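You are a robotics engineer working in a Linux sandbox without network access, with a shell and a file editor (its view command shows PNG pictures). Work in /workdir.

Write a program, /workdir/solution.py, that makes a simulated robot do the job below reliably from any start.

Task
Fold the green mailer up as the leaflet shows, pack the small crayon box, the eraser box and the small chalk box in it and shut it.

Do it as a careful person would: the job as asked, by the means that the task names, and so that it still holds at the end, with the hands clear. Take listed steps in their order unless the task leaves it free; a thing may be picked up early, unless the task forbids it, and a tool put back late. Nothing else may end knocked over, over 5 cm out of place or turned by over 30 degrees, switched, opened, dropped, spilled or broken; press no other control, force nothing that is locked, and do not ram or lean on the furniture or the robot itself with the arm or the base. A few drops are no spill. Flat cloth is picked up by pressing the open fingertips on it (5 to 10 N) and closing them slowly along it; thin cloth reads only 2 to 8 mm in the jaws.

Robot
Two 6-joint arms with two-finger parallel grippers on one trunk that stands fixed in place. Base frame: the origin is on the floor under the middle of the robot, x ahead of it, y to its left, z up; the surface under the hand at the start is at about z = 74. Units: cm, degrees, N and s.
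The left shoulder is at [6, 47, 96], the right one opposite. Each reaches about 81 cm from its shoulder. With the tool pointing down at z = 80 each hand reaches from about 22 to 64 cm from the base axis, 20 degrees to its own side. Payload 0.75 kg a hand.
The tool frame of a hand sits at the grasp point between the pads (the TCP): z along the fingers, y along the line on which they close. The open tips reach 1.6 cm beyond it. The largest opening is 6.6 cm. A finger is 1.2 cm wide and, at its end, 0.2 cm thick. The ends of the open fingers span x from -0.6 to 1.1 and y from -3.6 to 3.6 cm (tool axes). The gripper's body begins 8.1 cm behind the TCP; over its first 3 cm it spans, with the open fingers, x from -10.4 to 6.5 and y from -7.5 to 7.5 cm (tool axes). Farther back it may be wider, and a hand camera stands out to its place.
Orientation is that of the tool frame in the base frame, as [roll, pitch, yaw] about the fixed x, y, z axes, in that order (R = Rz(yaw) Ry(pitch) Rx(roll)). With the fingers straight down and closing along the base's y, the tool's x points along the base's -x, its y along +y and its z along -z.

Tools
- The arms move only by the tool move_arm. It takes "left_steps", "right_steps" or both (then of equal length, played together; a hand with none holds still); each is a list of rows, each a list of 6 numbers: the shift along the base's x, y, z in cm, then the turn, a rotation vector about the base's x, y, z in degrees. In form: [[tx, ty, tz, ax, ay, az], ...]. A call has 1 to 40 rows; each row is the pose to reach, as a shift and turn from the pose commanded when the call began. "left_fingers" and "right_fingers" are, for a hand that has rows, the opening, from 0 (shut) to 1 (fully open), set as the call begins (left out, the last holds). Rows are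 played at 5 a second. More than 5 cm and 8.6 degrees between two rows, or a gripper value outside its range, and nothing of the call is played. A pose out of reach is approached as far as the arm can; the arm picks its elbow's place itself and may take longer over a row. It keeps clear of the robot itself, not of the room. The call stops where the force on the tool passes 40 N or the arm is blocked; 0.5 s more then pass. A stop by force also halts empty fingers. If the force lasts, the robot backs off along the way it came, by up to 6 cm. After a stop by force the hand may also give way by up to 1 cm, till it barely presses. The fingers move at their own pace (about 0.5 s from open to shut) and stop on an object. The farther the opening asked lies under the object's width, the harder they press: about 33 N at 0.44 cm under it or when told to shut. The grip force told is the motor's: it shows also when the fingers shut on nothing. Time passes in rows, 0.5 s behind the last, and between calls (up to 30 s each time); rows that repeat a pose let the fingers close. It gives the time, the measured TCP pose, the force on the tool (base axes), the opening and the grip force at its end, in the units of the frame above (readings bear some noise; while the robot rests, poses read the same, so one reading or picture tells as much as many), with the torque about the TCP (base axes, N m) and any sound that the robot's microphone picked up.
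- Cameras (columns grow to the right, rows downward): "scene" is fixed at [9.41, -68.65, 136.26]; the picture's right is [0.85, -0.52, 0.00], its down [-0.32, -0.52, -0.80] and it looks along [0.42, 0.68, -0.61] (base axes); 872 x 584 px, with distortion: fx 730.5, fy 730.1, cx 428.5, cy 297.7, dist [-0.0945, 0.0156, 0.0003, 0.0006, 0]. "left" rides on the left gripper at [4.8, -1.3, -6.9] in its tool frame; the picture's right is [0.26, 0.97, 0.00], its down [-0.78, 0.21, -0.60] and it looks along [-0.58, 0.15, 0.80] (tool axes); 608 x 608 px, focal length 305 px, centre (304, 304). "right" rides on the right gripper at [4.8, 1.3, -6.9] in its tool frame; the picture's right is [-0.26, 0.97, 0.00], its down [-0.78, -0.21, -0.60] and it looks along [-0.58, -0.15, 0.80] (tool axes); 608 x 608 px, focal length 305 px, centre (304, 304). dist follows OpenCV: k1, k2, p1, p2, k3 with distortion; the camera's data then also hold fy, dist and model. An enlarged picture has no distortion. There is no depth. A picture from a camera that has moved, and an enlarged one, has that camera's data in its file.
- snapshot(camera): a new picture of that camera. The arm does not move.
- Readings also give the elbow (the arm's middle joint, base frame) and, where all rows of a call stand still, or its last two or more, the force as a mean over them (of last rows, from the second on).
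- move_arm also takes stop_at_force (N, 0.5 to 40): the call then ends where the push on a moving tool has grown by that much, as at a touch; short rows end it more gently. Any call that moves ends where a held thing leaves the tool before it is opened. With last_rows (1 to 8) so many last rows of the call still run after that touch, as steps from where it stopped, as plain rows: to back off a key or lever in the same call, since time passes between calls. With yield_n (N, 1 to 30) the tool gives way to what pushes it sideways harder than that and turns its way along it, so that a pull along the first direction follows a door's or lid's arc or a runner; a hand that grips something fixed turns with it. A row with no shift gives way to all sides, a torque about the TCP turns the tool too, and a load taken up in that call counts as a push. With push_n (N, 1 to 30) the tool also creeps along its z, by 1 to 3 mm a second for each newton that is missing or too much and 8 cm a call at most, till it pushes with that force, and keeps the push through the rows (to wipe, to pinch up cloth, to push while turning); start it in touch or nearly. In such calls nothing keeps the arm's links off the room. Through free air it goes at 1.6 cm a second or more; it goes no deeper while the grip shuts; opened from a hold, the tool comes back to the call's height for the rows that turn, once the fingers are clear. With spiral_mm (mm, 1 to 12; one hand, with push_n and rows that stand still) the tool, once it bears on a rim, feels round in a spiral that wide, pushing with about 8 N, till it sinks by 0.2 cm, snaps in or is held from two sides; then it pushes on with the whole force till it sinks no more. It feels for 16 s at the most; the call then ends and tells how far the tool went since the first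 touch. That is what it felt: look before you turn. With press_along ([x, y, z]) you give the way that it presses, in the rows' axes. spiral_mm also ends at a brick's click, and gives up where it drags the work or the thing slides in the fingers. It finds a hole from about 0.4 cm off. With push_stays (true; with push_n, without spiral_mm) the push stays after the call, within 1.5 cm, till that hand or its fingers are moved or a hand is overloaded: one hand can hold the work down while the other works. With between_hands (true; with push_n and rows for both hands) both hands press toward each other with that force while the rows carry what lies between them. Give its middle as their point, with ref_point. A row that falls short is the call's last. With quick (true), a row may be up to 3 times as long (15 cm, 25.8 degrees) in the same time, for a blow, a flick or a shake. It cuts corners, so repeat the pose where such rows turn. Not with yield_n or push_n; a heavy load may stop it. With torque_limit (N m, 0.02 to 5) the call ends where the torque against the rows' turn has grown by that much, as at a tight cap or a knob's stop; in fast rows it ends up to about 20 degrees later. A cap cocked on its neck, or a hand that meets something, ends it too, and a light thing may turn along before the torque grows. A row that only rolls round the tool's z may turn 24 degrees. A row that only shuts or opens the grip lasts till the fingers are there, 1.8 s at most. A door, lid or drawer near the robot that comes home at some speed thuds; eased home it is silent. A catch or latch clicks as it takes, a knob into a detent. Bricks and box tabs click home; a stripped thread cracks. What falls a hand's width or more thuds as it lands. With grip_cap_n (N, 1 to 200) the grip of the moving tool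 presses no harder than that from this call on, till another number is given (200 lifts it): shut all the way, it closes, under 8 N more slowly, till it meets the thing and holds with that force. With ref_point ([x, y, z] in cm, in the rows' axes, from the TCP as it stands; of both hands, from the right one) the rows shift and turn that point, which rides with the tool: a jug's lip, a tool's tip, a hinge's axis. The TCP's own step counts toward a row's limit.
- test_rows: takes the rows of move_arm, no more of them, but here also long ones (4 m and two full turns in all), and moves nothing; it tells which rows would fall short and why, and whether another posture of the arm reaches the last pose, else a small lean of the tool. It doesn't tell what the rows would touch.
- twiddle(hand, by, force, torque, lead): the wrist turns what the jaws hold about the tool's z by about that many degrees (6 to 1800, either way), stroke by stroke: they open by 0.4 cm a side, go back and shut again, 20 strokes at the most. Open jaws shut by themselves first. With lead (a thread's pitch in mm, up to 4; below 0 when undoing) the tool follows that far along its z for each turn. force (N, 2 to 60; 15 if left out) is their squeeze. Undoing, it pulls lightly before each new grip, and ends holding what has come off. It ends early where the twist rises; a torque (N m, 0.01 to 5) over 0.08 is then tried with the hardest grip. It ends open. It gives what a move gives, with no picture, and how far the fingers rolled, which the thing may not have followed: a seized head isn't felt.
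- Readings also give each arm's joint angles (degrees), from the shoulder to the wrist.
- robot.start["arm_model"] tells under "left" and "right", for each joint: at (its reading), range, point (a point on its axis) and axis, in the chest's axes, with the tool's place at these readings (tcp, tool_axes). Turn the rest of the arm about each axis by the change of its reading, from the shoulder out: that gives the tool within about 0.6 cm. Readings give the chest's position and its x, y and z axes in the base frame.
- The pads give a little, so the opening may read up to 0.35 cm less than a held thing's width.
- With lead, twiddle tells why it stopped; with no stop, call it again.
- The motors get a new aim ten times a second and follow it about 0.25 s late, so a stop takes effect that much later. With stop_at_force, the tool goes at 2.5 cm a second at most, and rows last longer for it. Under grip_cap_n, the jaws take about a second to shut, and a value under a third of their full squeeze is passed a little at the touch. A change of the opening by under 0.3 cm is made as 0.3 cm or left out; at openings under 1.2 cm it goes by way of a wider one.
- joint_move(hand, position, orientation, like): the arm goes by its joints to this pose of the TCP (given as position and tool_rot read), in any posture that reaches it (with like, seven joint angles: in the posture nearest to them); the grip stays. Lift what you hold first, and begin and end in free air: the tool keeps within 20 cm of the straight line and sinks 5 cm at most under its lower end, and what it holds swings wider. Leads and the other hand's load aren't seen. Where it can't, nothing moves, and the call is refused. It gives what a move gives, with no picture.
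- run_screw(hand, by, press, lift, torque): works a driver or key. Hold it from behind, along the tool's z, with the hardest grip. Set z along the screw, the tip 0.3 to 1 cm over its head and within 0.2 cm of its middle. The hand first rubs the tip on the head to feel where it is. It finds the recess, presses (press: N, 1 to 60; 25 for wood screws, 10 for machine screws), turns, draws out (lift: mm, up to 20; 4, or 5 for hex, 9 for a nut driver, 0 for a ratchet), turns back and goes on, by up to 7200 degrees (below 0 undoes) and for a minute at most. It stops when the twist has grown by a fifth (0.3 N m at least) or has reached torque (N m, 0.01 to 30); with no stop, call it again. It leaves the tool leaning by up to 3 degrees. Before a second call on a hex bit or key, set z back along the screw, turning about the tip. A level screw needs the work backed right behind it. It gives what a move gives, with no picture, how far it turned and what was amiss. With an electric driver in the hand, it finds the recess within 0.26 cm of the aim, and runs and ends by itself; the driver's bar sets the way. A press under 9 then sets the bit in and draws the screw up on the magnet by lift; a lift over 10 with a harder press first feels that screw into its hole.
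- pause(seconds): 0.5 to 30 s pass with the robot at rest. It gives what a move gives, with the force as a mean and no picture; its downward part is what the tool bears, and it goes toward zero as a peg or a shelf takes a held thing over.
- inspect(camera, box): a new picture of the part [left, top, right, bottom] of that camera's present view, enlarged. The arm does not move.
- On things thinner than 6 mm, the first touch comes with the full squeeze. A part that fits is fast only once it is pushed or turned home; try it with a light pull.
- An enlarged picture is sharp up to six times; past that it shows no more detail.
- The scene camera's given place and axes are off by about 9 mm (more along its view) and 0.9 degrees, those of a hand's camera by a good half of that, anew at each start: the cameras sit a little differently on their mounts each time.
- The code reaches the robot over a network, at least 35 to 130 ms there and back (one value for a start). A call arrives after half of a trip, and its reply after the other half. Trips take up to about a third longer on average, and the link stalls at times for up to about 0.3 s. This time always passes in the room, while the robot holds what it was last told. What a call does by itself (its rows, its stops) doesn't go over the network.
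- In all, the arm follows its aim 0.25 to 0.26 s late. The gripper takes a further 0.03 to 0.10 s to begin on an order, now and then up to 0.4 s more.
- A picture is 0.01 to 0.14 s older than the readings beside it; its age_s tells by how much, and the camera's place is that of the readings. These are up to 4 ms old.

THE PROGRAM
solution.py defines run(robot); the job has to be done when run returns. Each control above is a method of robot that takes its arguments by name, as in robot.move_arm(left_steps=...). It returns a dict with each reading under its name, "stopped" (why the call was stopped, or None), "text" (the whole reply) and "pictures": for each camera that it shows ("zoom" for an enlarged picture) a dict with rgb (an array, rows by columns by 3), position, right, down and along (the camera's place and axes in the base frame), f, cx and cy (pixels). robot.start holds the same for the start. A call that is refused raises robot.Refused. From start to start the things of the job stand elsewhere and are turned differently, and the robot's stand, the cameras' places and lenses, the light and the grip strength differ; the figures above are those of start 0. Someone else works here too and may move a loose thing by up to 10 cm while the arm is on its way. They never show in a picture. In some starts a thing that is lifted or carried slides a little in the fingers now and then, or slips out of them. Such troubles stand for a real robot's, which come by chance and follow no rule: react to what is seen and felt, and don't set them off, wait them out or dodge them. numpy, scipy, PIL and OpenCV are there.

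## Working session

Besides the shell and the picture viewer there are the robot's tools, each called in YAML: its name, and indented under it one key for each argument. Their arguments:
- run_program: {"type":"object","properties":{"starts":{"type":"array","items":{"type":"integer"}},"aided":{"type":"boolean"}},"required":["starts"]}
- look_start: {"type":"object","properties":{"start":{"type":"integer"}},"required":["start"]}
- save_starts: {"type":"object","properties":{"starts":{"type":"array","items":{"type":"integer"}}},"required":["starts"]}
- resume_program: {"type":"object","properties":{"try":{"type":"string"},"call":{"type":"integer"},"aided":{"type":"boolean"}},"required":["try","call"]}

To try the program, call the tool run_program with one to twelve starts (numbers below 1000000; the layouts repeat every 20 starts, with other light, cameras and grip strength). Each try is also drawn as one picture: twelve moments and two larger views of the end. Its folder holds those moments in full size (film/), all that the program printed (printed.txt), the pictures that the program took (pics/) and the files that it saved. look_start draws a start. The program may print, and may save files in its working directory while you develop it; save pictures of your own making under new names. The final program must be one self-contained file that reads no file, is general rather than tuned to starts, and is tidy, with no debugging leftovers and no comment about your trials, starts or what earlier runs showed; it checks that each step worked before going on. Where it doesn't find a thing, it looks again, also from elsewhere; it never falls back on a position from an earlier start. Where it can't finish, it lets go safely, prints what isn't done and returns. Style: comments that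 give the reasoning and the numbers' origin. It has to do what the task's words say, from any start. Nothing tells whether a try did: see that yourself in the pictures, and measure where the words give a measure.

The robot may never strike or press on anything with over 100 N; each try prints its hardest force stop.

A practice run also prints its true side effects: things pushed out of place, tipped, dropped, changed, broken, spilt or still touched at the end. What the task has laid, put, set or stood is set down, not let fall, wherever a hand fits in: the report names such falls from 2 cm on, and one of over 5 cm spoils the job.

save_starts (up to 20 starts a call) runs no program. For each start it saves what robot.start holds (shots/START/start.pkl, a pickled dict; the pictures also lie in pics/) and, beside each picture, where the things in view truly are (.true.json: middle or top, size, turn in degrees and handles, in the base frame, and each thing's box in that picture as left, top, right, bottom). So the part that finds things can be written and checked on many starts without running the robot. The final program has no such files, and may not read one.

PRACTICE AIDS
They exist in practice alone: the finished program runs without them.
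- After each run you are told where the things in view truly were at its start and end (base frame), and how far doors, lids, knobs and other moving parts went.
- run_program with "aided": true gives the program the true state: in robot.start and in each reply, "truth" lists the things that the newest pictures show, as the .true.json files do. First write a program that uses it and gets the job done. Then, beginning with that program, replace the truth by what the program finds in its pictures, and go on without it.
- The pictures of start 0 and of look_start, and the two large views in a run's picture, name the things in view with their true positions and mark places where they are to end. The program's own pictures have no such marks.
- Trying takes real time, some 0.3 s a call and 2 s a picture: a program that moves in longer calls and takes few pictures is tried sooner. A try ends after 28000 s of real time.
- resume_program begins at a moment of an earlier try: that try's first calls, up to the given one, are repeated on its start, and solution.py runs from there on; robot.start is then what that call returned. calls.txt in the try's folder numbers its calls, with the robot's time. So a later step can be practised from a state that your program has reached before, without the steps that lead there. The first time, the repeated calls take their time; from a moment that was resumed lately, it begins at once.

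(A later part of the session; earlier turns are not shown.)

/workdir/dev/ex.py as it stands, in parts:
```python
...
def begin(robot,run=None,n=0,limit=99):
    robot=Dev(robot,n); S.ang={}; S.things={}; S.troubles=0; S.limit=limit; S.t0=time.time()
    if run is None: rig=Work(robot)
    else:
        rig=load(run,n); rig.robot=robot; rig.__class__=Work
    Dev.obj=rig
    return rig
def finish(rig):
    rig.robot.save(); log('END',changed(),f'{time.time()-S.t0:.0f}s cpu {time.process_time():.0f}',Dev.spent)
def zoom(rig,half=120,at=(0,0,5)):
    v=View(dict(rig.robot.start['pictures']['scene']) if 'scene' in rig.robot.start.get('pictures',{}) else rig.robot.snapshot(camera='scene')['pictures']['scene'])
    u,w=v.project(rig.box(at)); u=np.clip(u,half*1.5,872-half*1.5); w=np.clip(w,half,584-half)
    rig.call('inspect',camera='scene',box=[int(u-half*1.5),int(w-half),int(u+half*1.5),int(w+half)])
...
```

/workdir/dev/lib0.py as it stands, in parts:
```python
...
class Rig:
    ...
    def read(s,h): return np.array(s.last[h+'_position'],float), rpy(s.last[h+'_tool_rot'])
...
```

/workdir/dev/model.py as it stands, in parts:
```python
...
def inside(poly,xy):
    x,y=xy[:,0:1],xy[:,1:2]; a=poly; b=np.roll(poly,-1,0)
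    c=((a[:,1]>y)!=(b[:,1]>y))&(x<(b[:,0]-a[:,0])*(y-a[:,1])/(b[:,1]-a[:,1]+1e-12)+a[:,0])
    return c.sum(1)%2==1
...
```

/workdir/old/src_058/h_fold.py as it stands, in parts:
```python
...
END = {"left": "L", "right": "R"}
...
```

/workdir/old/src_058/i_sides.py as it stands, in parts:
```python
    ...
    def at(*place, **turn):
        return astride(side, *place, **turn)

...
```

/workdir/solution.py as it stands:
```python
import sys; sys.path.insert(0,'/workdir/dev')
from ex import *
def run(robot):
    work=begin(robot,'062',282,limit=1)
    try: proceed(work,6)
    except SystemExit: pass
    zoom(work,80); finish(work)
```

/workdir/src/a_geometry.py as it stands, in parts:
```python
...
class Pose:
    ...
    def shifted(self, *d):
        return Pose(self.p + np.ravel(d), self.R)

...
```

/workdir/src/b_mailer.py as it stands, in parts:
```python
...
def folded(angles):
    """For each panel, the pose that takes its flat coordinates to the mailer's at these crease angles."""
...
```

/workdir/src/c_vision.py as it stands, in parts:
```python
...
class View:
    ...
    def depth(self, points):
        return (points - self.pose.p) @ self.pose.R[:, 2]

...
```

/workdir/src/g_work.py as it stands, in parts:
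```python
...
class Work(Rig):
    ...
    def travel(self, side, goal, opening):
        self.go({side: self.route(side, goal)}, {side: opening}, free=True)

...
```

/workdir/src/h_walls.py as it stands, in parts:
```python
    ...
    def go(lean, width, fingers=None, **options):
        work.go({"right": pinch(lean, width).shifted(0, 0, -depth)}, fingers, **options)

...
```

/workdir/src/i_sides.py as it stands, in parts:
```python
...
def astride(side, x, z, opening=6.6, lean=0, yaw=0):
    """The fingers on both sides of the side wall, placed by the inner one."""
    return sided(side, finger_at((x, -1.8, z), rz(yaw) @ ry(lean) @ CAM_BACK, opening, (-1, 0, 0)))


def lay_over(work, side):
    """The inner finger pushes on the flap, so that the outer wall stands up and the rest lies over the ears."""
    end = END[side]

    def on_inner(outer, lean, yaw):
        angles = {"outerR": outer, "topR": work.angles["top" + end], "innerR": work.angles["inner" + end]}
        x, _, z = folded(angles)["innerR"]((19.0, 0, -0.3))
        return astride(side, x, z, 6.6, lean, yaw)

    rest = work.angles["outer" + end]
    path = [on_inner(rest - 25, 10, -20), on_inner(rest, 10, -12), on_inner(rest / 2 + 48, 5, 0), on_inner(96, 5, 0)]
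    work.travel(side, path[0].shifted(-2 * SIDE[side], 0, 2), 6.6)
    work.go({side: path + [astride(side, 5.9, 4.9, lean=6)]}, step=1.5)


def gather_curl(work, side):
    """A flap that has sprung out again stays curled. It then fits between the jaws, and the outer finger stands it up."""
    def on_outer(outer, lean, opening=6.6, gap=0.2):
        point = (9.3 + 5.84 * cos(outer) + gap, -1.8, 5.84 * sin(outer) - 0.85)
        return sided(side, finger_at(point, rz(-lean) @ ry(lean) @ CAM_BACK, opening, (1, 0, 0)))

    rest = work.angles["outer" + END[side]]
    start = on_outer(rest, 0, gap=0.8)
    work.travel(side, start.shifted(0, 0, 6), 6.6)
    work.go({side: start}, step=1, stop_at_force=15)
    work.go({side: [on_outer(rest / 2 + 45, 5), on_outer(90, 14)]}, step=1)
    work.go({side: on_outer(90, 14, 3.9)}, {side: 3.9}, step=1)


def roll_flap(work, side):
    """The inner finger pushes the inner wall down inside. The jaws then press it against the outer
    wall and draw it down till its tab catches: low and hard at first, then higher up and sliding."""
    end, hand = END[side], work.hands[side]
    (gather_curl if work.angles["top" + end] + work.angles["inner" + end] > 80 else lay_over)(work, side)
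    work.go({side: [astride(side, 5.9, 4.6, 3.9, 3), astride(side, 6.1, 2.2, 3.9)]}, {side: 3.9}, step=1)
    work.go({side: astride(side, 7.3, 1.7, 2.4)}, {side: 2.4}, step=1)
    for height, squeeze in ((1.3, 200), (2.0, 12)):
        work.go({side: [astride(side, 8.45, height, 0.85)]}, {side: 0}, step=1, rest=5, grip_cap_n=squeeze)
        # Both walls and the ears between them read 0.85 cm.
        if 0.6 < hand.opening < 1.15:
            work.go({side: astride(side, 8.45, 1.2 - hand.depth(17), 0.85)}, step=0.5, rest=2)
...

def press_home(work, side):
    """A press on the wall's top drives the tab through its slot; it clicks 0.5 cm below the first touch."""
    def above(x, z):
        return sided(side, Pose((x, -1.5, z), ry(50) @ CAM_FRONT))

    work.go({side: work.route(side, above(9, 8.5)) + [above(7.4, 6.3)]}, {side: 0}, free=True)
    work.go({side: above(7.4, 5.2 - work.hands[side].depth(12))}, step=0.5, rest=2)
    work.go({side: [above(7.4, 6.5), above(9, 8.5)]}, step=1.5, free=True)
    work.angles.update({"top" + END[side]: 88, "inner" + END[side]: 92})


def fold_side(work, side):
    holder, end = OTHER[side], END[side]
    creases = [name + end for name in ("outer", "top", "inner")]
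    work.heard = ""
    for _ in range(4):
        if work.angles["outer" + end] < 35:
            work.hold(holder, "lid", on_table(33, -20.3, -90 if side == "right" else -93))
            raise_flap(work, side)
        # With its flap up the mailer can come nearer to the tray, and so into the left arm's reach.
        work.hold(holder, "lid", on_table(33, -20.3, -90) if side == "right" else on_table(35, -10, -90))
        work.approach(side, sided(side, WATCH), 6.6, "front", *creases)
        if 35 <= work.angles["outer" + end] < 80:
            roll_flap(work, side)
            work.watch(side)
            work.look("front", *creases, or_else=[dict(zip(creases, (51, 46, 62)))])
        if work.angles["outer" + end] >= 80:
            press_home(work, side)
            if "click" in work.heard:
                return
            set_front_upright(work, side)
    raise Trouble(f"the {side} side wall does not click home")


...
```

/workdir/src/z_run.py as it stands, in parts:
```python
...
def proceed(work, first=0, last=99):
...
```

resume_program:
  try: "062_start10"
  call: 282
  aided: true

```text
start 10: the program ran to its end; ended at 694 s after 61 calls; force stops 0; side effects: kit mailer left side is still touched; kit mailer left roll is still touched; kit mailer left inner is still touched; picture: runs/063_start10/film.png
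truly, at the start (base frame, cm): green mailer middle [29.9, -20.5, 74.1], turned -75.0 degrees; small crayon box middle [41.5, 9.4, 75.2], turned -133.0 degrees; green mailer inside top [30.2, -20.4, 74.3], turned -75.0 degrees; eraser box middle [35.6, 15.6, 75.2], turned -133.0 degrees; small chalk box middle [30.1, 21.4, 75.2], turned -133.0 degrees; supply tray middle [35.6, 15.6, 74.5], turned -136.0 degrees; green mailer back wall middle [37.7, -18.5, 74.1], turned to -0.0 degrees (shut 90.0, open 0.0); green mailer right back ear middle [40.3, -29.4, 74.1], turned to 0.0 degrees (shut 90.0, open 0.0); green mailer right outer wall middle [32.9, -32.4, 74.1], turned to -0.0 degrees (shut 90.0, open 0.0); green mailer lid middle [45.3, -16.5, 74.1], turned to -0.0 degrees (shut 90.0, open 0.0); green mailer right lid wing middle [47.9, -26.5, 74.1], turned to 0.0 degrees (shut 90.0, open 0.0); green mailer front wall middle [22.1, -22.5, 74.1], turned to 0.0 degrees (shut 90.0, open 0.0); green mailer right wall top middle [33.7, -35.5, 74.1], turned to -0.0 degrees (shut 90.0, open 0.0); green mailer left back ear middle [34.7, -7.6, 74.1], turned to 0.0 degrees (shut 90.0, open 0.0); green mailer right front ear middle [25.0, -33.4, 74.1], turned to -0.0 degrees (shut 90.0, open 0.0); green mailer left outer wall middle [26.8, -8.7, 74.1], turned to -0.0 degrees (shut 90.0, open 0.0)
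truly, at the end (base frame, cm): green mailer middle [32.0, 5.3, 82.2], turned -99.0 degrees; small crayon box middle [41.5, 9.4, 75.2], turned -133.0 degrees; green mailer inside top [32.4, 5.2, 82.3], turned -99.0 degrees; eraser box middle [35.6, 15.6, 75.2], turned -133.0 degrees; small chalk box middle [30.1, 21.4, 75.2], turned -133.0 degrees; green mailer left inner wall middle [33.2, 11.4, 95.6], turned to 133.2 degrees (shut 90.0, open 0.0); green mailer left front ear middle [29.6, 8.6, 92.4], turned to 60.1 degrees (shut 90.0, open 0.0); green mailer left outer wall middle [33.1, 12.0, 92.4], turned to -2.8 degrees (shut 90.0, open 0.0); green mailer left wall top middle [33.4, 13.9, 95.0], turned to -15.8 degrees (shut 90.0, open 0.0); green mailer left back ear middle [35.7, 7.9, 91.5], turned to 77.6 degrees (shut 90.0, open 0.0); green mailer tuck flap middle [36.4, -10.4, 91.8], turned to 1.2 degrees (shut 90.0, open 0.0); green mailer left lid wing middle [37.7, 1.4, 96.4], turned to -1.3 degrees (shut 90.0, open 0.0); green mailer right lid wing middle [35.9, -9.7, 79.1], turned to -0.5 degrees (shut 90.0, open 0.0); green mailer front wall middle [26.8, 3.2, 84.1], turned to 89.3 degrees (shut 90.0, open 0.0); green mailer lid middle [36.8, -4.1, 87.7], turned to 1.4 degrees (shut 90.0, open 0.0); green mailer back wall middle [37.1, 2.5, 83.5], turned to 89.8 degrees (shut 90.0, open 0.0)
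truly, parts that move: green mailer back wall turns from 90 (shut) to 0 (open) degrees: -0 at the start, -0 to 90.5 on the way, 89.8 at the end; green mailer right back ear turns from 90 (shut) to 0 (open) degrees: 0 at the start, 0 to 90.2 on the way, 89.4 at the end; green mailer right outer wall turns from 90 (shut) to 0 (open) degrees: -0 at the start, -0 to 90.5 on the way, 89.5 at the end; green mailer lid turns from 90 (shut) to 0 (open) degrees: -0 at the start, -2.6 to 13.7 on the way, 1.4 at the end; green mailer right lid wing turns from 90 (shut) to 0 (open) degrees: 0 at the start, -7.8 to 0.3 on the way, -0.5 at the end; green mailer front wall turns from 90 (shut) to 0 (open) degrees: 0 at the start, 0 to 89.3 on the way, 89.3 at the end; green mailer right wall top turns from 90 (shut) to 0 (open) degrees: -0 at the start, -0 to 87.1 on the way, 86 at the end; green mailer left back ear turns from 90 (shut) to 0 (open) degrees: 0 at the start, 0 to 90 on the way, 77.6 at the end
roll the left side wall: stopped in row 8 (left hand): the arm was blocked; the commanded pose is now the measured one
roll the left side wall: the mailer does not look as it should
```

```bash
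cd /workdir; dev/lg 190
```

```text
063_start10
[282] STEP 6 roll the left side wall
[283] open_and_leave:111 l e[-0 0.1 -0.2] F[1 1 -3] w3.49 back=90 earFL=74 earBL=77 earFR=89 earBR=89 outerR=90 topR=87 innerR=92 mailer(32.9,-19.9,74.1,-89,0) crayon(41.5,9.4,75.2,-133,0) e
[284] open_and_leave:112 front=88
[289] LOOK hold:141 3 628 0.78 moved [-0.1 0.3] 1 off [0.6 -0.48] 0.3 {'earFR': (75, 89), 'outerR': (48, 90)}
[291] shut_on_card:116 r e[-0 0 0.1] F[1 -3 2] w0.19 
[292] hold:147 r e[-0.1 0.2 0.4] F[2 1 8] w0.19 mailer(33.3,-19.9,74.1,-88,0)
[293] hold:151 r e[-0 0.3 0.3] F[-1 4 0] w0.19 mailer(32.9,-19.9,74.1,-92,0)
[296] LOOK raise_flap:53 2 332 0.68 moved [-0.1 0.4] -0 off [0.45 -0.39] -0.9 {'earFR': (75, 89), 'outerR': (48, 90)}
[297] raise_flap:56 r e[0.1 0.1 -0.1] F[-1 -2 2] w0.19 | l e[0 0.1 0.1] F[-2 -3 2] w4.98 mailer(32.7,-20.2,75.6,-93,9)
[298] raise_flap:57 l e[0.1 0.1 0.1] F[-4 -2 2] w4.98 
[299] raise_flap:60 r e[0.1 0.3 0.4] F[3 -2 2] w0.19 | l e[-0 0.1 -0.2] F[0 -0 -4] w5.0 outerL=15 topL=9 innerL=8 mailer(32.8,-19.9,74.3,-93,1)
[300] raise_flap:61 l e[0.2 0.1 0.4] F[-6 -3 3] w4.96 lid=4 earFL=90 outerL=90 topL=80
[301] raise_flap:62 topL=45 innerL=2
[302] hold:151 r e[0.1 0.3 0.4] F[4 -3 5] w0.19 outerL=76 topL=50 mailer(34.2,-9.7,74.1,-90,0)
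[305] LOOK fold_side:139 2 423 0.78 moved [-0 -0.2] -0 off [0.39 -0.55] -0.7 {'innerL': (10, 2), 'earFR': (75, 89), 'outerR': (46, 90)}
[306] lay_over:82 topL=45 supply(35.6,15.6,74.5,-136,0)
[307] lay_over:83 l e[0.1 0.2 0.3] F[1 0 3] w6.6 earBL=89 outerL=86 topL=96 innerL=8
[308] roll_flap:105 l e[0.1 0.4 0.5] F[-6 -2 4] w3.93 outerL=90 topL=100 innerL=35 mailer(34.3,-9.3,74.1,-90,0)
[309] roll_flap:106 l e[0.1 0.4 0.6] F[7 3 -1] w2.52 innerL=57
[310] roll_flap:108 l e[0.2 0.4 0.9] F[4 2 3] w1.9 topL=92 innerL=71
[311] roll_flap:112 l e[0.1 0.4 0.8] F[2 1 0] w2.07 topL=94 innerL=67
[312] roll_flap:113 l e[-0 0.3 0.2] F[7 3 -4] w2.09 
[313] roll_flap:108 l e[-0.1 0.3 0.2] F[4 2 -3] w2.02 
[314] roll_flap:112 l e[-0.1 0.4 0.9] F[-3 -2 12] w1.73 topL=80 innerL=86
[315] roll_flap:113 l e[-0.1 0.3 0.3] F[5 2 -0] w2.02 
[316] roll_flap:114 earFL=85 outerL=51 topL=55 innerL=45
[319] LOOK fold_side:143 2 357 0.81 [214, 274] moved [-0.3 0.1] -0 off [0.47 -0.66] -0.9 {'topL': (46, 55), 'innerL': (60, 45), 'outerR': (46, 90), 'topR': (96, 87)}
[322] LOOK fold_side:139 2 427 0.84 moved [0 -0] 0 off [0.46 -0.67] -0.8 {'topL': (44, 55), 'earFR': (75, 89), 'outerR': (46, 90), 'topR': (97, 87)}
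[324] gather_curl:95 l e[0.2 -0 0] F[0 1 2] w6.6 earBL=86
[325] gather_curl:96 l e[-0.3 -0.2 -0.1] F[3 0 0] w6.61 earFL=89 earBL=89 outerL=82 topL=27 innerL=56 mailer(34.4,-9.7,74.3,-88,2)
[326] gather_curl:97 l e[-0 0 -0] F[4 3 0] w6.09 outerL=73 topL=-6 innerL=98
[327] roll_flap:105 l e[0.2 0.3 0.6] F[-8 -3 6] w4.93 outerL=77 topL=6 innerL=115 mailer(34.7,-9.6,74.1,-90,0)
[328] roll_flap:106 l e[0.6 0.3 1] F[7 3 2] w4.86 
[329] roll_flap:108 l e[0.9 0.3 1.4] F[8 3 5] w4.85 topL=2 innerL=118
[330] roll_flap:112 l e[0.9 0.3 1.4] F[8 3 4] w4.85 
[331] roll_flap:113 l e[0.7 0.2 0.7] F[3 -1 -0] w4.85 mailer(34.5,-9.2,74.2,-90,0)
[332] roll_flap:108 l e[0.6 0.2 0.7] F[5 2 -0] w4.88 
[333] roll_flap:112 l e[0.6 0.2 1.3] F[-1 -1 13] w4.83 
[334] roll_flap:113 l e[0.6 0.1 0.6] F[3 1 0] w4.83 
[335] roll_flap:114 lid=14 earFL=84 earBL=86 outerL=37 topL=8 mailer(31.3,-5.6,79.0,-86,25)
[336] STOPPED stopped in row 8 (left hand): the arm was blocked; the commanded pose is now the measured one
[336] watch:106 lid=2 earFL=78 earBL=78 outerL=26 topL=-3 innerL=132 wingR=-8 mailer(31.4,-1.0,79.6,-98,24)
[336] TROUBLE stopped in row 8 (left hand): the arm was blocked; the commanded pose is now the measured one
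[337] open_and_leave:111 l e[0.1 -0.3 -0.1] F[1 -2 -0] w6.04 topL=-8 wingR=-5 mailer(32.1,-1.4,79.2,-95,24)
[338] open_and_leave:112 lid=-3 earFL=46 outerL=2 mailer(30.5,1.5,83.8,-99,43)
[339] open_and_leave:111 r e[0.1 0 -0.2] F[-0 2 -3] w2.52 lid=2 earFL=60 outerL=-2 topL=-16 wingR=-0 mailer(32.0,5.3,82.2,-99,57)
[341] LOOK recover:164 1 97 0.27 moved [-7.6 -0.8] -4 off [2.06 -7.61] 4.0 {'front': (89, 89), 'back': (91, 90), 'lid': (-1, 1), 'tuck': (0, 1), 'earFL': (90, 60), 'earBL': (90, 78), 'outerL
[341] TROUBLE the mailer does not look as it should
[343] END 154s cpu 5 {'move_arm': array([47 , 131.17]), 'snapshot': array([13 , 16.71]), 'inspect': array([1 , 1.11])}
```

```bash
cd /workdir; for r in 047 048 049 050; do echo "## $r"; tail -n +3 runs/${r}_start2/solution.py | head -30; dev/lg 400 $r | sed -E 's/(ear[A-Z]+|lid|tuck|wing.|back)=[-0-9]+ ?//g; s/\([-0-9., ]+\)//' | cut -c1-150 | tail -16; done
```

```text
## 047
def run(robot):
    rig=begin(robot,'045',235)
    rig.box=load('045',234).box
    rig.angles.update(outerL=50,topL=42,innerL=5)
    carry(rig,'right',on_table(37,-10,-90))
    R_(rig,'carried'); log(rig.box.p,rig.box.yaw)
    roll_side(rig,'left')
047_start2
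[236] carried r e[0.1 0.4 0.3] t0 F[3 -4 6] w0.22 g33  outerL=48 topL=42 innerL=2 outerR=90 topR=79 innerR=100
[236] [37.06 -10.12 74.14] -90.27
[238] 5.2 l e[0.2 0.3 0.3] t0 F[-5 -2 2] w6.59 g0  outerL=85 topL=90 innerL=9 outerR=90 topR=79 innerR=100
[239] 3.9 l e[1 0.2 3.5] t3 F[-3 -4 32] w4.0 g4  outerL=90 topL=99 innerL=2 outerR=90 topR=79 innerR=100
[240] 2.4 l e[1.1 0.5 3.2] t3 F[2 0 16] w2.43 g1  outerL=90 topL=99 innerL=2 outerR=90 topR=79 innerR=100
[241] shut l e[0.8 0.5 1.9] t2 F[6 3 7] w0.0 g25  outerL=90 topL=99 innerL=6 outerR=90 topR=79 innerR=100
[242] drag l e[1.1 0.2 1.5] t2 F[4 -0 11] w0.0 g26  front=88 outerL=90 topL=99 innerL=56 outerR=90 topR=79 innerR=100 
[243] open l e[1 -0.4 0.5] t1 F[5 1 -2] w1.73 g0  front=88 outerL=89 topL=98 innerL=57 outerR=90 topR=79 innerR=100 
[244] shut l e[0.5 -0.4 0] t1 F[7 2 -2] w0.0 g26  front=88 outerL=89 topL=98 innerL=52 outerR=90 topR=79 innerR=100 
[245] drag l e[0.8 -0.1 1.1] t1 F[1 -2 8] w0.0 g26  front=88 outerL=89 topL=99 innerL=58 outerR=90 topR=79 innerR=100 
[246] open l e[0.9 -0.6 0.4] t1 F[4 1 -2] w1.75 g0  front=88 outerL=89 topL=98 innerL=58 outerR=90 topR=79 innerR=100 
[247] shut l e[0.5 -0.4 0.3] t1 F[9 4 -1] w0.0 g26  front=88 outerL=88 topL=94 innerL=52 outerR=90 topR=79 innerR=100 
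[248] drag l e[0.8 -0.1 1] t2 F[2 -1 7] w0.0 g26  front=88 outerL=89 topL=98 innerL=58 outerR=90 topR=79 innerR=100 
[249] open l e[1 -0.4 0.4] t1 F[6 2 -3] w1.75 g0  front=88 outerL=89 topL=98 innerL=58 outerR=90 topR=79 innerR=100 
[251] out l e[0 0 0] t0 F[4 4 -1] w3.04 g0  outerL=48 topL=58 innerL=32 outerR=90 topR=79 innerR=100 
## 048
def run(robot):
    rig=begin(robot,'045',235)
    rig.box=load('045',234).box
    rig.angles.update(outerL=50,topL=42,innerL=5)
    carry(rig,'right',on_table(37,-10,-90))
    R_(rig,'carried'); log(rig.box.p,rig.box.yaw)
    roll_side(rig,'left')
048_start2
[236] carried r e[0.2 0.4 0.3] t0 F[3 -4 6] w0.22 g33  outerL=48 topL=42 innerL=2 outerR=90 topR=79 innerR=100
[236] [37.03 -10.18 74.14] -90.26
[238] 5.2 l e[0.2 0.2 0.2] t0 F[1 1 3] w6.59 g0  outerL=85 topL=95 innerL=9 outerR=90 topR=79 innerR=100
[239] 3.9 l e[0.1 0.4 0.6] t1 F[-7 -3 4] w3.91 g1  front=88 outerL=90 topL=100 innerL=34 outerR=90 topR=79 innerR=100
[240] 2.4 l e[-0.2 0.4 0.2] t0 F[-1 0 -2] w2.14 g2  front=88 outerL=89 topL=98 innerL=59 outerR=90 topR=79 innerR=100
[241] shut l e[-0.2 0.3 -0.2] t0 F[7 5 -3] w1.53 g23  outerL=89 topL=83 innerL=84 outerR=90 topR=79 innerR=100
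[242] drag l e[0 0.5 2] t1 F[-6 -4 22] w1.48 g22  outerL=90 topL=77 innerL=91 outerR=90 topR=79 innerR=100
[243] open l e[-0.4 0.3 -0.4] t1 F[0 1 -5] w1.91 g5  front=88 outerL=89 topL=82 innerL=85 outerR=90 topR=79 innerR=100
[244] shut l e[-0.6 0.2 -0.9] t1 F[6 4 -6] w0.85 g25  front=88 outerL=90 topL=70 innerL=110 outerR=90 topR=79 innerR=100
[245] drag l e[-0.3 0.4 0.7] t0 F[-6 -3 11] w0.83 g24  front=88 outerL=90 topL=71 innerL=109 outerR=90 topR=79 innerR=100
[246] open l e[-0.1 0.4 0] t0 F[1 2 -3] w1.85 g1  front=88 outerL=90 topL=76 innerL=103 outerR=90 topR=79 innerR=100
[247] shut l e[-0.5 0.2 -0.5] t1 F[7 5 -5] w0.85 g24  outerL=90 topL=76 innerL=104 outerR=90 topR=79 innerR=100
[248] drag l e[-0.1 0.5 1.6] t0 F[-13 -8 20] w0.85 g24  outerL=90 topL=78 innerL=103 outerR=90 topR=79 innerR=100
[249] open l e[-0 0.3 0.1] t0 F[0 1 -2] w1.85 g0  front=88 outerL=90 topL=78 innerL=101 outerR=90 topR=79 innerR=100
[251] out l e[0 0 0] t0 F[5 2 -2] w2.95 g0  topL=78 outerR=90 topR=79 innerR=100
## 049
def run(robot):
    rig=begin(robot,'048',251)
    rig.box=load('048',250).box
    s='left'
    def P(z,x=7.4): return side_finger(s,x,z,0,-1,50,0,-1.5)
    G(rig,'pre',{s:P(8.5,9)},{s:0},free=True)
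    G(rig,'above',{s:P(6.3)},step=1,free=True)
    for z in (5.4,4.9,4.4,3.9):
        G(rig,f'z{z}',{s:P(z)},step=0.5,rest=2)
    G(rig,'up',{s:[P(6.5),P(8.5,9)]},step=1,free=True)
    zoom(rig,70,(-9,1,5)); R_(rig,'end','lr')
049_start2
[252] NOTE left hand out of reach, approached as far as the arm can: row 8 (row 8: joint 6 at its end (1 is at the shoulder); short by 0.4 cm and 3.0 
[252] pre l e[0 0 0] t0 F[1 0 2] w0.0 g26  outerL=90 topL=78 innerL=101 outerR=90 topR=79 innerR=100
## 050
def run(robot):
    rig=begin(robot,'048',251)
    rig.box=load('048',250).box
    s='left'
    def P(z,x=7.4): return sided(s,Pose((x,-1.5,z),ry(50)@CAM_FRONT))
    G(rig,'pre',{s:rig.via(s,home(s),P(8.5,9))},{s:0},free=True)
    G(rig,'above',{s:P(6.3)},step=1,free=True)
    for z in (5.4,4.9,4.4,3.9):
        G(rig,f'z{z}',{s:P(z)},step=0.5,rest=2)
    G(rig,'up',{s:[P(6.5),P(8.5,9)]},step=1,free=True)
    zoom(rig,70,(-9,1,5)); R_(rig,'end','lr')
050_start2
[252] pre l e[0 0 0] t0 F[-4 -2 0] w0.0 g26  outerL=90 topL=78 innerL=101 outerR=90 topR=79 innerR=100
[253] above l e[0 0 0] t0 F[-3 -2 3] w0.0 g25  outerL=90 topL=78 innerL=101 outerR=90 topR=79 innerR=100
[254] NOTE heard: click
[254] z5.4 l e[0.1 0 0.1] t0 F[0 0 3] w0.0 g26  outerL=90 topL=80 innerL=99 outerR=90 topR=79 innerR=100
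[255] z4.9 l e[0.3 0.1 0.5] t1 F[-2 -3 5] w0.0 g26  outerL=90 topL=81 innerL=99 outerR=90 topR=79 innerR=100
[256] z4.4 l e[0.4 0.1 0.9] t1 F[-6 -5 9] w0.0 g26  outerL=90 topL=89 innerL=90 outerR=90 topR=79 innerR=100
[257] z3.9 l e[0.6 0.2 1.3] t1 F[-8 -5 13] w0.0 g26  outerL=90 topL=94 innerL=85 outerR=90 topR=79 innerR=100
[258] up l e[0 0 0] t0 F[3 3 -3] w0.0 g26  outerL=90 topL=94 innerL=85 outerR=90 topR=79 innerR=100
[259] end l e[0 0 0] t0 F[3 3 -3] w0.0 g26 | r e[-0.2 0.5 0.3] t1 F[1 -1 3] w0.22 g34  outerL=90 topL=94 innerL=85 outerR=90 topR=79 innerR=100
```

```bash
cd /workdir; python3 - <<'E'
p='src/i_sides.py'; s=open(p).read()
a=s.index('def lay_over'); b=s.index('def press_home')
s=s[:a]+'''def lay_over(work, side):
    """The inner finger pushes on the flap, so that the outer wall stands up and the rest lies over the ears.
    A flap that has sprung out again stays curled: it is dragged by a spot just beyond its last crease."""
    rest, top, inner = (work.angles[name + END[side]] for name in ("outer", "top", "inner"))
    curled = top + inner > 75

    def on_inner(outer, lean, yaw):
        x, _, z = folded(dict(outerR=outer, topR=top, innerR=inner))["innerR"]((17.1, 0, 0.3) if curled else (19.0, 0, -0.3))
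        return astride(side, x, z, 6.6, lean, yaw)

    path = [on_inner(rest, 10, -12), on_inner(rest / 2 + 48, 5, 0), on_inner(96, 5, 0)]
    start = path[0].shifted(-0.7 * SIDE[side], 0, 1.2) if curled else on_inner(rest - 25, 10, -20)
    work.travel(side, start.shifted(-2 * SIDE[side], 0, 2), 6.6)
    work.go({side: [start] + path + [astride(side, 5.9, 4.9, lean=6)]}, step=1.5)


def clamp(work, side):
    """The jaws press the inner wall against the outer one; both and the ears between them then read 0.85 cm.
    Its tab drags on the bottom and has to rise by 0.4 cm: so they grip low, and rock to lift the inner pad."""
    hand = work.hands[side]
    for _ in range(4):
        height = 0.9 + np.clip(work.lag(side, 2)[2], -0.5, 0)
        work.go({side: astride(side, 8.45, height, 0.85, -5)}, {side: 0}, step=1, rest=3, grip_cap_n=200)
        if hand.opening > 1.15:
            work.go({side: astride(side, 8.45, 1.0, 0.85, 7)}, step=1, rest=2)
        if not 1.15 < hand.opening < 3:
            break
        work.go({side: astride(side, 8.45, height, 0.85, 0)}, {side: hand.opening + 0.8}, step=1, rest=2)
    return 0.6 < hand.opening <= 1.15


def roll_flap(work, side):
    """The inner finger pushes the inner wall down inside. The jaws clamp it and draw it down till its tab
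    catches in the slot: with a hard grip at first, then with one that slides."""
    end, hand = END[side], work.hands[side]
    lay_over(work, side)
    work.go({side: [astride(side, 5.9, 4.6, 3.9, 3), astride(side, 6.1, 1.6, 3.9)]}, {side: 3.9}, step=1)
    work.go({side: astride(side, 6.9, 0.9, 2.8, -5)}, {side: 2.8}, step=1)
    if clamp(work, side):
        work.go({side: astride(side, 8.45, 0.9 - hand.depth(17), 0.85, -5)}, step=0.5, rest=2)
        work.go({side: astride(side, 8.45, 0.9, 0.85)}, {side: 2.0}, step=1, rest=2)
        work.go({side: astride(side, 8.45, 2.0, 0.85, 3)}, step=1)
        work.go({side: work.at(side)}, {side: 0}, rest=5, grip_cap_n=12)
        work.go({side: astride(side, 8.45, 1.2 - hand.depth(17), 0.85)}, step=0.5, rest=2)
    work.go({side: work.tip(side)}, {side: hand.opening + 2.2}, step=1, rest=2, grip_cap_n=200)
    work.go({side: [astride(side, 8.3, 8, 0.85), astride(side, 15, 10, 0.85, 10, -20)]}, free=True)
    work.angles.update({"outer" + end: 90, "top" + end: 80, "inner" + end: 100, "earF" + end: 90, "earB" + end: 90})


'''+s[b:]
s=s.replace('(51, 46, 62)','(51, 50, 52)')
open(p,'w').write(s)
E
cat > solution.py <<'E'
import sys; sys.path.insert(0,'/workdir/dev')
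from ex import *
def run(robot):
    work=begin(robot,'063',319,limit=1)
    work.angles.update(outerR=90,topR=88,innerR=92,earFR=90,earBR=90)
    try: proceed(work,6)
    except SystemExit: pass
    zoom(work,80); finish(work)
E
python3 -c "import solution"; ls runs/063_start10/st | sort -n | tr '\n' ' '
```

```text
282.pkl 283.pkl 284.pkl 285.pkl 289.pkl 290.pkl 291.pkl 292.pkl 293.pkl 296.pkl 297.pkl 298.pkl 299.pkl 300.pkl 301.pkl 302.pkl 305.pkl 306.pkl 307.pkl 308.pkl 309.pkl 310.pkl 311.pkl 312.pkl 313.pkl 314.pkl 315.pkl 316.pkl 319.pkl 322.pkl 323.pkl 324.pkl 325.pkl 326.pkl 327.pkl 328.pkl 329.pkl 330.pkl 331.pkl 332.pkl 333.pkl 334.pkl 335.pkl 336.pkl 337.pkl 338.pkl 339.pkl 343.pkl 
```

resume_program:
  try: "063_start10"
  call: 319
  aided: true

```text
start 10: the program ran to its end; ended at 1064 s after 195 calls; force stops 0; side effects: none; picture: runs/064_start10/film.png
truly, at the start (base frame, cm): green mailer middle [29.9, -20.5, 74.1], turned -75.0 degrees; small crayon box middle [41.5, 9.4, 75.2], turned -133.0 degrees; green mailer inside top [30.2, -20.4, 74.3], turned -75.0 degrees; eraser box middle [35.6, 15.6, 75.2], turned -133.0 degrees; small chalk box middle [30.1, 21.4, 75.2], turned -133.0 degrees; supply tray middle [35.6, 15.6, 74.5], turned -136.0 degrees; green mailer back wall middle [37.7, -18.5, 74.1], turned to -0.0 degrees (shut 90.0, open 0.0); green mailer right back ear middle [40.3, -29.4, 74.1], turned to 0.0 degrees (shut 90.0, open 0.0); green mailer right outer wall middle [32.9, -32.4, 74.1], turned to -0.0 degrees (shut 90.0, open 0.0); green mailer lid middle [45.3, -16.5, 74.1], turned to -0.0 degrees (shut 90.0, open 0.0); green mailer right lid wing middle [47.9, -26.5, 74.1], turned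 to 0.0 degrees (shut 90.0, open 0.0); green mailer front wall middle [22.1, -22.5, 74.1], turned to 0.0 degrees (shut 90.0, open 0.0); green mailer right wall top middle [33.7, -35.5, 74.1], turned to -0.0 degrees (shut 90.0, open 0.0); green mailer left back ear middle [34.7, -7.6, 74.1], turned to 0.0 degrees (shut 90.0, open 0.0); green mailer right front ear middle [25.0, -33.4, 74.1], turned to -0.0 degrees (shut 90.0, open 0.0); green mailer left outer wall middle [26.8, -8.7, 74.1], turned to -0.0 degrees (shut 90.0, open 0.0)
truly, at the end (base frame, cm): green mailer middle [33.5, -10.2, 74.1], turned -72.0 degrees; supply tray middle [35.6, 15.6, 74.5], turned -136.0 degrees; green mailer left wall top middle [30.7, -1.6, 79.9], turned to 93.0 degrees (shut 90.0, open 0.0); green mailer left outer wall middle [30.6, -1.3, 77.1], turned to 89.5 degrees (shut 90.0, open 0.0); green mailer left lid wing middle [30.7, -2.4, 78.7], turned to 88.7 degrees (shut 90.0, open 0.0); green mailer left inner wall middle [30.8, -2.0, 77.1], turned to 86.3 degrees (shut 90.0, open 0.0); green mailer left front ear middle [27.9, -2.6, 76.9], turned to 89.4 degrees (shut 90.0, open 0.0); green mailer lid middle [33.6, -10.1, 80.7], turned to 80.4 degrees (shut 90.0, open 0.0); green mailer back wall middle [38.4, -8.6, 77.1], turned to 90.5 degrees (shut 90.0, open 0.0); green mailer tuck flap middle [28.9, -11.7, 79.0], turned to 97.6 degrees (shut 90.0, open 0.0); green mailer front wall middle [28.6, -11.8, 77.0], turned to 89.4 degrees (shut 90.0, open 0.0); green mailer right lid wing middle [35.8, -17.7, 78.7], turned to 100.9 degrees (shut 90.0, open 0.0); green mailer right wall top middle [36.3, -18.8, 80.0], turned to 86.1 degrees (shut 90.0, open 0.0); green mailer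 right inner wall middle [36.2, -18.4, 77.2], turned to 93.2 degrees (shut 90.0, open 0.0); green mailer right outer wall middle [36.4, -19.1, 77.1], turned to 89.5 degrees (shut 90.0, open 0.0); green mailer right front ear middle [33.5, -19.7, 76.9], turned to 89.4 degrees (shut 90.0, open 0.0)
truly, parts that move: green mailer back wall turns from 90 (shut) to 0 (open) degrees: -0 at the start, -0 to 91.3 on the way, 90.5 at the end; green mailer right back ear turns from 90 (shut) to 0 (open) degrees: 0 at the start, 0 to 89.4 on the way, 89.4 at the end; green mailer right outer wall turns from 90 (shut) to 0 (open) degrees: -0 at the start, -0 to 89.5 on the way, 89.5 at the end; green mailer lid turns from 90 (shut) to 0 (open) degrees: -0 at the start, -7.8 to 80.6 on the way, 80.4 at the end; green mailer right lid wing turns from 90 (shut) to 0 (open) degrees: 0 at the start, 0 to 167.9 on the way, 100.9 at the end; green mailer front wall turns from 90 (shut) to 0 (open) degrees: 0 at the start, 0 to 89.7 on the way, 89.4 at the end; green mailer right wall top turns from 90 (shut) to 0 (open) degrees: -0 at the start, -0 to 87.1 on the way, 86.1 at the end; green mailer left back ear turns from 90 (shut) to 0 (open) degrees: 0 at the start, 0 to 90.1 on the way, 89.4 at the end
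shut the lid: move_arm was refused: row 1 steps farther than a row can; nothing moved
shut the lid: move_arm was refused: row 1 steps farther than a row can; nothing moved
```

```bash
cd /workdir; dev/lg 190
```

```text
064_start10
[319] STEP 6 roll the left side wall
[320] fold_side:141 back=90 topL=55 earFR=89 earBR=89 outerR=90 topR=87 innerR=92 mailer(34.3,-9.2,74.2,-90,1) crayon(41.5,9.4,75.2,-133,0) eraser(35.6,15.6,75.2,-133,0) chalk(30.1,21.4,75.2
[322] LOOK fold_side:141 2 462 0.95 moved [0 -0] 0 off [0.45 -0.66] -0.8 {'topL': (43, 55)}
[323] lay_over:83 outerL=51 innerL=45
[324] lay_over:84 l e[0.1 0.3 0.5] F[-6 -2 5] w6.58 earFL=87 earBL=88 outerL=68 innerL=62
[325] roll_flap:107 l e[0.2 0 0.2] F[-7 -3 2] w3.89 front=89 outerL=87 topL=78 innerL=68
[326] roll_flap:108 l e[-0 0.2 0.2] F[-8 -3 2] w2.65 topL=88 innerL=72
[327] clamp:93 l e[-0 0.3 0.5] F[3 2 2] w0.87 outerL=90 topL=73 innerL=107 mailer(34.5,-9.6,74.1,-89,0)
[328] roll_flap:110 l e[0 0.3 1.7] F[-16 -8 22] w0.87 earFL=90
[329] roll_flap:111 l e[0 -0 -0.1] F[7 3 -2] w1.97 topL=78 innerL=102
[330] roll_flap:112 l e[0.1 -0 -0.1] F[7 3 -2] w1.97 
[331] roll_flap:113 l e[-0.1 0 -0.1] F[6 3 -1] w0.9 
[332] NOTE heard: click
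[332] roll_flap:114 l e[0 0.4 0.9] F[-12 -5 13] w0.9 topL=82 innerL=98
[333] roll_flap:115 l e[0.2 0.1 0.1] F[2 1 -3] w3.09 
[337] LOOK fold_side:145 2 450 0.96 [433, 433] moved [0.1 0.4] -0 off [0.43 -0.51] -1.2 {'front': (87, 89)}
[339] press_home:126 l e[0.5 0.1 1.3] F[-8 -5 13] w0.0 topL=94 innerL=85
[340] STEP 7 pack the eraser box
[341] hold:151 r e[-0.1 0.2 0.4] F[-0 3 -2] w0.19 mailer(32.7,-8.5,74.2,-105,0)
[342] bend:123 r e[-0 0.3 0.2] F[1 -2 2] w0.19 mailer(32.0,-8.4,74.9,-106,9)
[343] pack:143 lid=-3
[345] LOOK pack:143 2 415 0.90 moved [-0 -0.3] -0 off [0.72 -0.67] -0.5 {}
[347] seek eraser box [36.52 15.3 74.55] 135.68 1.02
[348] hold:151 r e[-0.1 0 0.2] F[-3 2 -2] w0.19 mailer(32.3,-10.1,75.1,-106,11)
[349] swing_to:25 supply(35.6,15.6,74.5,-136,0)
[350] pick 3.50 [0.05 0.04 -0] 0.28 1.00 off [0.86 -0.29 0.15] -1.0
[352] pick 0 [-0.01 0.03 -0.05] 0.08 1.00 off [0.85 -0.31 0.1] -1.0
[354] pick 0 [0.01 0.09 -0.11] 0.12 1.00 off [0.78 -0.37 -0.01] -0.8
[356] pick:66 l e[-0 -0.1 -0.2] F[-0 -1 1] w4.11 
[357] pack:154 eraser(35.6,15.7,81.3,-134,0)
[358] swing_to:25 eraser(35.1,10.7,83.0,-17,16)
[359] hold:151 r e[-0 0.1 0.2] F[4 -2 4] w0.19 mailer(32.8,-8.6,75.1,-106,10)
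[360] LOOK lay_in:99 1 249 0.96 moved [0.1 -0.3] -1 off [0.59 -0.57] -1.8 {}
[361] lay_in:101 eraser(31.4,-13.3,83.0,-17,16)
[362] in hand [0.02 0.02 0.07] [-0.94 0.42 -0.3] 0.99
[363] lay_in:105 l e[0 0 0.1] F[1 1 2] w4.11 eraser(31.8,-13.4,79.2,-17,16)
[364] in hand [-0.01 0.16 -0.02] [2.3 -0.19 -0.05] 0.39
[365] lay_in:107 l e[-0.1 0.1 0.3] F[-4 -2 4] w4.11 back=87 mailer(32.9,-8.4,74.4,-106,3) eraser(31.8,-13.3,76.0,-17,16)
[366] lay_in:109 l e[-0.1 0.2 0.2] F[-2 -1 2] w4.71 mailer(32.9,-8.4,74.6,-106,5) eraser(31.8,-13.5,75.6,-17,5)
[367] lay_in:114 mailer(32.7,-8.3,74.9,-106,9) eraser(31.7,-13.3,75.8,-18,9)
[367] STEP 8 pack the chalk box
[368] bend:123 r e[-0 0.1 0.2] F[2 -3 3] w0.19 mailer(32.6,-8.5,75.2,-106,11) eraser(31.6,-13.5,76.0,-18,11)
[371] LOOK pack:143 2 415 0.87 moved [0.1 0.1] 1 off [0.88 -0.81] -1.0 {}
[373] seek chalk box [31.08 21.15 74.43] 135.90 1.02
[375] pick 3.50 [0.09 0.12 0.01] 0.22 1.01 off [0.83 -0.27 0.04] -0.9
[377] pick 0 [0.03 0.03 -0.01] -0.06 1.00 off [0.78 -0.27 0.03] -1.0
[379] pick 0 [-0 -0.07 -0.07] -0.13 0.99 off [0.84 -0.22 -0.04] -1.1
[381] pick:66 l e[0 -0.1 -0.1] F[0 -1 1] w3.54 
[382] pack:154 chalk(30.1,21.5,81.2,-134,0)
[383] swing_to:25 chalk(35.4,12.2,82.8,-16,16)
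[384] lay_in:101 eraser(32.1,-13.7,76.0,-18,11) chalk(33.9,-4.1,82.9,-18,17)
[385] in hand [-0.02 -0.18 -0.07] [-3.86 -0.21 -1.53] 0.97
[386] lay_in:105 l e[-0 0 -0] F[2 1 1] w3.54 chalk(34.4,-4.1,79.2,-12,21)
[387] in hand [-0.03 0.73 -0.05] [5.95 -0.33 -0.24] 0.28
[388] lay_in:107 l e[-0.1 0.2 0.5] F[-7 -4 4] w3.54 mailer(33.0,-8.6,74.8,-106,8) eraser(32.1,-13.6,75.7,-18,8) chalk(34.6,-4.1,76.2,-14,17)
[389] lay_in:109 l e[0.2 0.3 0.4] F[3 2 -2] w4.13 chalk(34.6,-4.1,75.8,-14,8)
[390] lay_in:114 mailer(32.7,-8.6,75.1,-106,11) eraser(31.9,-13.6,76.0,-18,11) chalk(34.3,-4.0,76.0,-14,11)
[390] STEP 9 pack the crayon box
[393] LOOK pack:143 2 423 0.88 moved [-0 0.1] 1 off [0.86 -0.79] -0.3 {}
[395] seek crayon box [42.43 8.93 74.49] 135.72 0.82
[396] hold:151 r e[-0.2 0.1 0.2] F[-3 3 -0] w0.19 mailer(32.5,-17.5,75.1,-106,11) eraser(31.7,-22.5,76.0,-18,11) chalk(34.2,-13.0,76.0,-14,11)
[398] pick 3.50 [0.1 0.26 -0.03] -0.16 0.98 off [0.68 -0.59 0.06] -1.4
[400] pick 0 [0.02 0.03 -0.1] 0.36 0.98 off [0.64 -0.6 -0.03] -1.1
[402] pick 0 [0.02 0.02 -0.09] -0.03 0.99 off [0.61 -0.6 -0.13] -1.1
[404] pick:66 l e[0.1 -0.1 -0.2] F[-0 0 1] w4.95 
[405] pack:154 crayon(41.5,9.4,81.2,-134,0)
[406] swing_to:25 crayon(34.9,3.4,82.7,-16,1)
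[407] hold:151 r e[-0 0.1 0.2] F[4 -2 3] w0.19 mailer(32.8,-8.5,75.0,-107,10) eraser(31.9,-13.5,75.9,-19,10) chalk(34.6,-4.0,75.9,-15,10)
[408] LOOK lay_in:99 1 232 0.97 moved [-0 0.2] -1 off [1.01 -0.71] -1.2 {'earBL': (78, 89)}
[409] lay_in:101 crayon(33.2,-8.4,82.7,-18,1)
[410] in hand [-0.01 -0.08 0.19] [0.07 -0.11 -0.47] 0.99
[411] lay_in:105 l e[0 -0.2 -0.2] F[-2 -1 0] w4.95 crayon(33.3,-8.5,78.5,-17,2)
[412] in hand [-0 0.08 -0.15] [6.4 -0.12 0.15] 0.27
[413] lay_in:107 l e[0.4 0.2 0.8] F[-2 -2 4] w4.91 lid=-8 mailer(33.3,-8.5,74.5,-107,4) crayon(33.8,-9.0,76.1,-17,1) eraser(32.3,-13.9,75.4,-17,4) chalk(34.9,-4.0,75.4,-15,4)
[414] lay_in:109 l e[0.2 0.2 0.3] F[6 4 -3] w5.53 crayon(33.8,-9.0,75.5,-17,5) eraser(32.3,-14.8,75.5,-17,5) chalk(35.2,-3.6,75.5,-17,5)
[415] lay_in:114 mailer(33.3,-8.5,74.6,-107,6)
[415] STEP 10 fold the left wing in
[416] bend:123 r e[-0.2 -0.1 0.3] F[-2 0 0] w0.19 lid=-2 mailer(33.5,-8.5,74.2,-107,1) crayon(33.9,-9.0,75.2,-17,1) eraser(32.4,-14.8,75.2,-17,1) chalk(35.3,-3.6,75.2,-17,1)
[417] open_and_leave:111 r e[-0 0 0] F[-1 2 -3] w3.49 
[423] LOOK hold:141 3 687 0.96 moved [-0.4 0.2] 1 off [0.66 -0.41] -0.7 {'lid': (6, -1)}
[425] shut_on_card:116 r e[-0.1 -0.1 -0] F[2 -2 1] w0.19 
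[426] hold:147 r e[-0.1 0.4 0.3] F[-1 3 5] w0.19 eraser(32.8,-14.8,75.1,-17,0)
[427] hold:151 r e[-0.2 0 0.3] F[1 -4 4] w0.19 mailer(33.2,-9.4,74.2,-102,0) crayon(33.7,-9.7,75.2,-12,0) eraser(32.8,-15.7,75.1,-12,0) chalk(34.6,-4.3,75.1,-12,0)
[430] LOOK fold_wing:28 2 412 0.95 moved [-0.1 -0] -1 off [0.45 -0.48] -1.4 {'wingL': (1, 0)}
[432] fold_wing:32 l e[-0.4 0.5 0.1] F[2 7 -2] w0.0 wingL=17 mailer(32.6,-9.6,74.1,-98,0) crayon(33.1,-10.0,75.1,-8,0) eraser(32.6,-16.0,75.1,-8,0) chalk(33.7,-4.5,75.1,-8,0)
[433] fold_wing:34 l e[-0.8 0.8 0.2] F[-0 5 -0] w0.0 wingL=50
[434] fold_wing:34 l e[-0.3 0.1 0] F[3 4 -2] w0.0 wingL=101 mailer(32.9,-9.6,74.2,-100,0) crayon(33.4,-9.9,75.2,-10,0) eraser(32.7,-15.9,75.1,-10,0) chalk(34.1,-4.4,75.1,-10,0)
[435] fold_wing:34 l e[-0 0 -0.1] F[-3 -2 1] w0.0 wingL=126 chalk(34.5,-4.4,75.1,-11,0)
[436] fold_wing:34 l e[0.1 -0.3 -0] F[-3 -4 1] w0.0 tuck=3 wingL=150 mailer(33.3,-9.5,74.2,-101,0) crayon(33.7,-9.9,75.2,-12,0)
[437] fold_wing:35 l e[0 -0.2 -0.1] F[-4 -5 1] w0.0 eraser(32.9,-15.9,75.1,-12,0)
[438] fold_wing:37 wingL=89
[441] LOOK fold_wing:28 2 366 0.96 moved [0.1 0.2] -0 off [0.45 -0.5] -0.6 {'wingL': (94, 89)}
[441] STEP 11 fold the right wing in
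[442] open_and_leave:111 r e[0 0.1 -0.1] F[1 -2 1] w3.49 
[448] LOOK hold:141 3 855 0.91 moved [0.1 0.1] -0 off [0.58 -0.6] -1.1 {'earBL': (79, 89)}
[450] shut_on_card:116 l e[0.1 0 0] F[-3 -6 1] w0.19 chalk(35.0,-4.5,75.1,-13,0)
[451] hold:147 l e[0.1 0.3 0.7] F[-0 3 7] w0.19 
[452] hold:151 l e[-0.1 0.3 0.6] F[2 4 -0] w0.19 back=90 lid=2 tuck=-2 mailer(33.4,-10.3,74.1,-76,0) crayon(33.9,-10.5,75.1,14,0) eraser(35.7,-16.2,75.1,14,0) chalk(32.4,-5.1,75.1,14,0)
[455] LOOK fold_wing:28 2 282 0.93 moved [0.3 0.7] 0 off [0.48 -0.62] -0.1 {'topL': (86, 93), 'wingR': (-2, 0)}
[457] fold_wing:32 r e[0.4 0.3 -0.1] F[2 6 -2] w0.0 wingR=16 mailer(32.8,-10.3,74.1,-77,0) crayon(33.4,-10.5,75.1,13,0) eraser(35.1,-16.3,75.1,13,0) chalk(32.0,-5.1,75.1,13,0)
[458] fold_wing:34 r e[0.7 0.4 -0.1] F[3 6 -0] w0.0 wingR=49
[459] fold_wing:34 r e[0.4 0.1 -0.1] F[2 4 -2] w0.0 wingR=102
[460] fold_wing:34 r e[0.1 -0.1 -0.1] F[0 4 -3] w0.0 wingR=137
[461] fold_wing:34 r e[0 -0.1 -0.1] F[2 -4 1] w0.0 wingR=168 mailer(32.9,-10.4,74.2,-75,0) crayon(33.4,-10.6,75.1,15,0) eraser(35.3,-16.3,75.1,15,0) chalk(31.8,-5.3,75.1,15,0)
[462] fold_wing:35 r e[-0 -0 -0] F[1 -4 1] w0.0 
[463] fold_wing:37 wingR=98
[466] LOOK fold_wing:28 2 306 0.94 moved [-0 -0.3] 1 off [0.46 -0.56] -0.2 {'topL': (86, 93), 'wingR': (101, 98)}
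[466] STEP 12 fold the tuck
[467] open_and_leave:111 l e[0 0.1 0] F[3 2 -3] w3.49 
[473] LOOK hold:141 3 832 0.87 moved [-0.1 0] 1 off [0.48 -0.45] 0.3 {'earFL': (81, 89), 'topL': (85, 93)}
[475] shut_on_card:116 r e[-0.1 0 0] F[0 -2 2] w0.19 lid=-1
[476] hold:147 r e[-0.1 0.1 0.4] F[1 -5 5] w0.19 tuck=2
[479] LOOK fold_tuck:63 2 350 0.91 moved [0 0.1] -0 off [0.64 -0.37] -0.8 {'earFL': (82, 89), 'topL': (85, 93)}
[481] set_backstop:50 l e[-0 0 -0] F[8 4 -4] w0.0 
[483] fold_tuck:66 r e[-0.4 -0.2 0.3] F[1 -6 6] w0.19 lid=7 tuck=100 mailer(33.7,-10.1,74.2,-71,0) crayon(34.3,-10.2,75.2,18,0) eraser(36.5,-15.8,75.1,19,0) chalk(32.3,-5.0,75.1,18,0)
[484] fold_tuck:67 r e[-0.3 -0.1 -0] F[0 -1 0] w0.19 lid=3 tuck=66
[485] open_and_leave:111 r e[-0 0.1 0] F[0 -4 2] w1.97 tuck=58
[488] LOOK fold_tuck:70 2 551 0.89 moved [-0.1 0.4] 2 off [0.38 -0.49] -0.8 {'earFL': (82, 89), 'topL': (84, 93)}
[488] STEP 13 shut the lid
[490] swing_lid_down:103 r e[-0.1 0 0.2] F[3 -5 5] w4.35 lid=67 tuck=105
[491] swing_lid_down:105 r e[-0.1 0.3 0.9] F[4 -6 12] w4.69 lid=80 tuck=98
[492] swing_lid_down:106 r e[-0.1 0.4 1.8] F[4 -6 24] w4.61 
[493] swing_lid_down:107 wingR=101
[499] LOOK shut_lid:118 3 638 0.98 [628, 534] moved [-0 0.1] 0 off None at [33.98 -10.62] -72 {'lid': 80}
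[501] set_backstop:50 l e[0 -0.1 -0] F[6 4 -3] w0.0 
[503] NOTE right hand out of reach, approached as far as the arm can: row 7 (row 7: the arm would meet the robot's body; short by 0.3 cm and 3.0 degrees)
[503] swing_lid_down:103 r e[-0.2 -1 -1] F[-0 0 2] w4.27 
[504] NOTE right hand out of reach, approached as far as the arm can: row 1 (row 1: the arm would meet the robot's body; short by 0.7 cm and 2.0 degrees)
[504] swing_lid_down:105 r e[-0.1 -0.3 -0.6] F[-1 2 1] w4.76 
[505] NOTE right hand out of reach, approached as far as the arm can: row 1 (row 1: the arm would meet the robot's body; short by 0.3 cm and 0.0 degrees)
[505] swing_lid_down:106 r e[-0.1 -0.3 -0.5] F[-1 2 1] w4.76 
[507] TROUBLE move_arm was refused: row 1 steps farther than a row can; nothing moved
[508] open_and_leave:111 r e[-23 -4 3.2] F[10 -1 1] w4.76 
[510] LOOK recover:164 1 293 0.97 moved [0 -0] -0 off None at [33.96 -10.67] -72 {'front': 81, 'back': 91, 'lid': 86, 'tuck': 88, 'earFL': 84, 'earBL': 83, 'outerL': 89, 'topL': 82, 'innerL'
[510] TROUBLE move_arm was refused: row 1 steps farther than a row can; nothing moved
[512] END 505s cpu 14 {'move_arm': array([135 , 428.99]), 'snapshot': array([56 , 59.35]), 'pause': array([1 , 2.72]), 'inspect': array([1 , 1.25])}
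```

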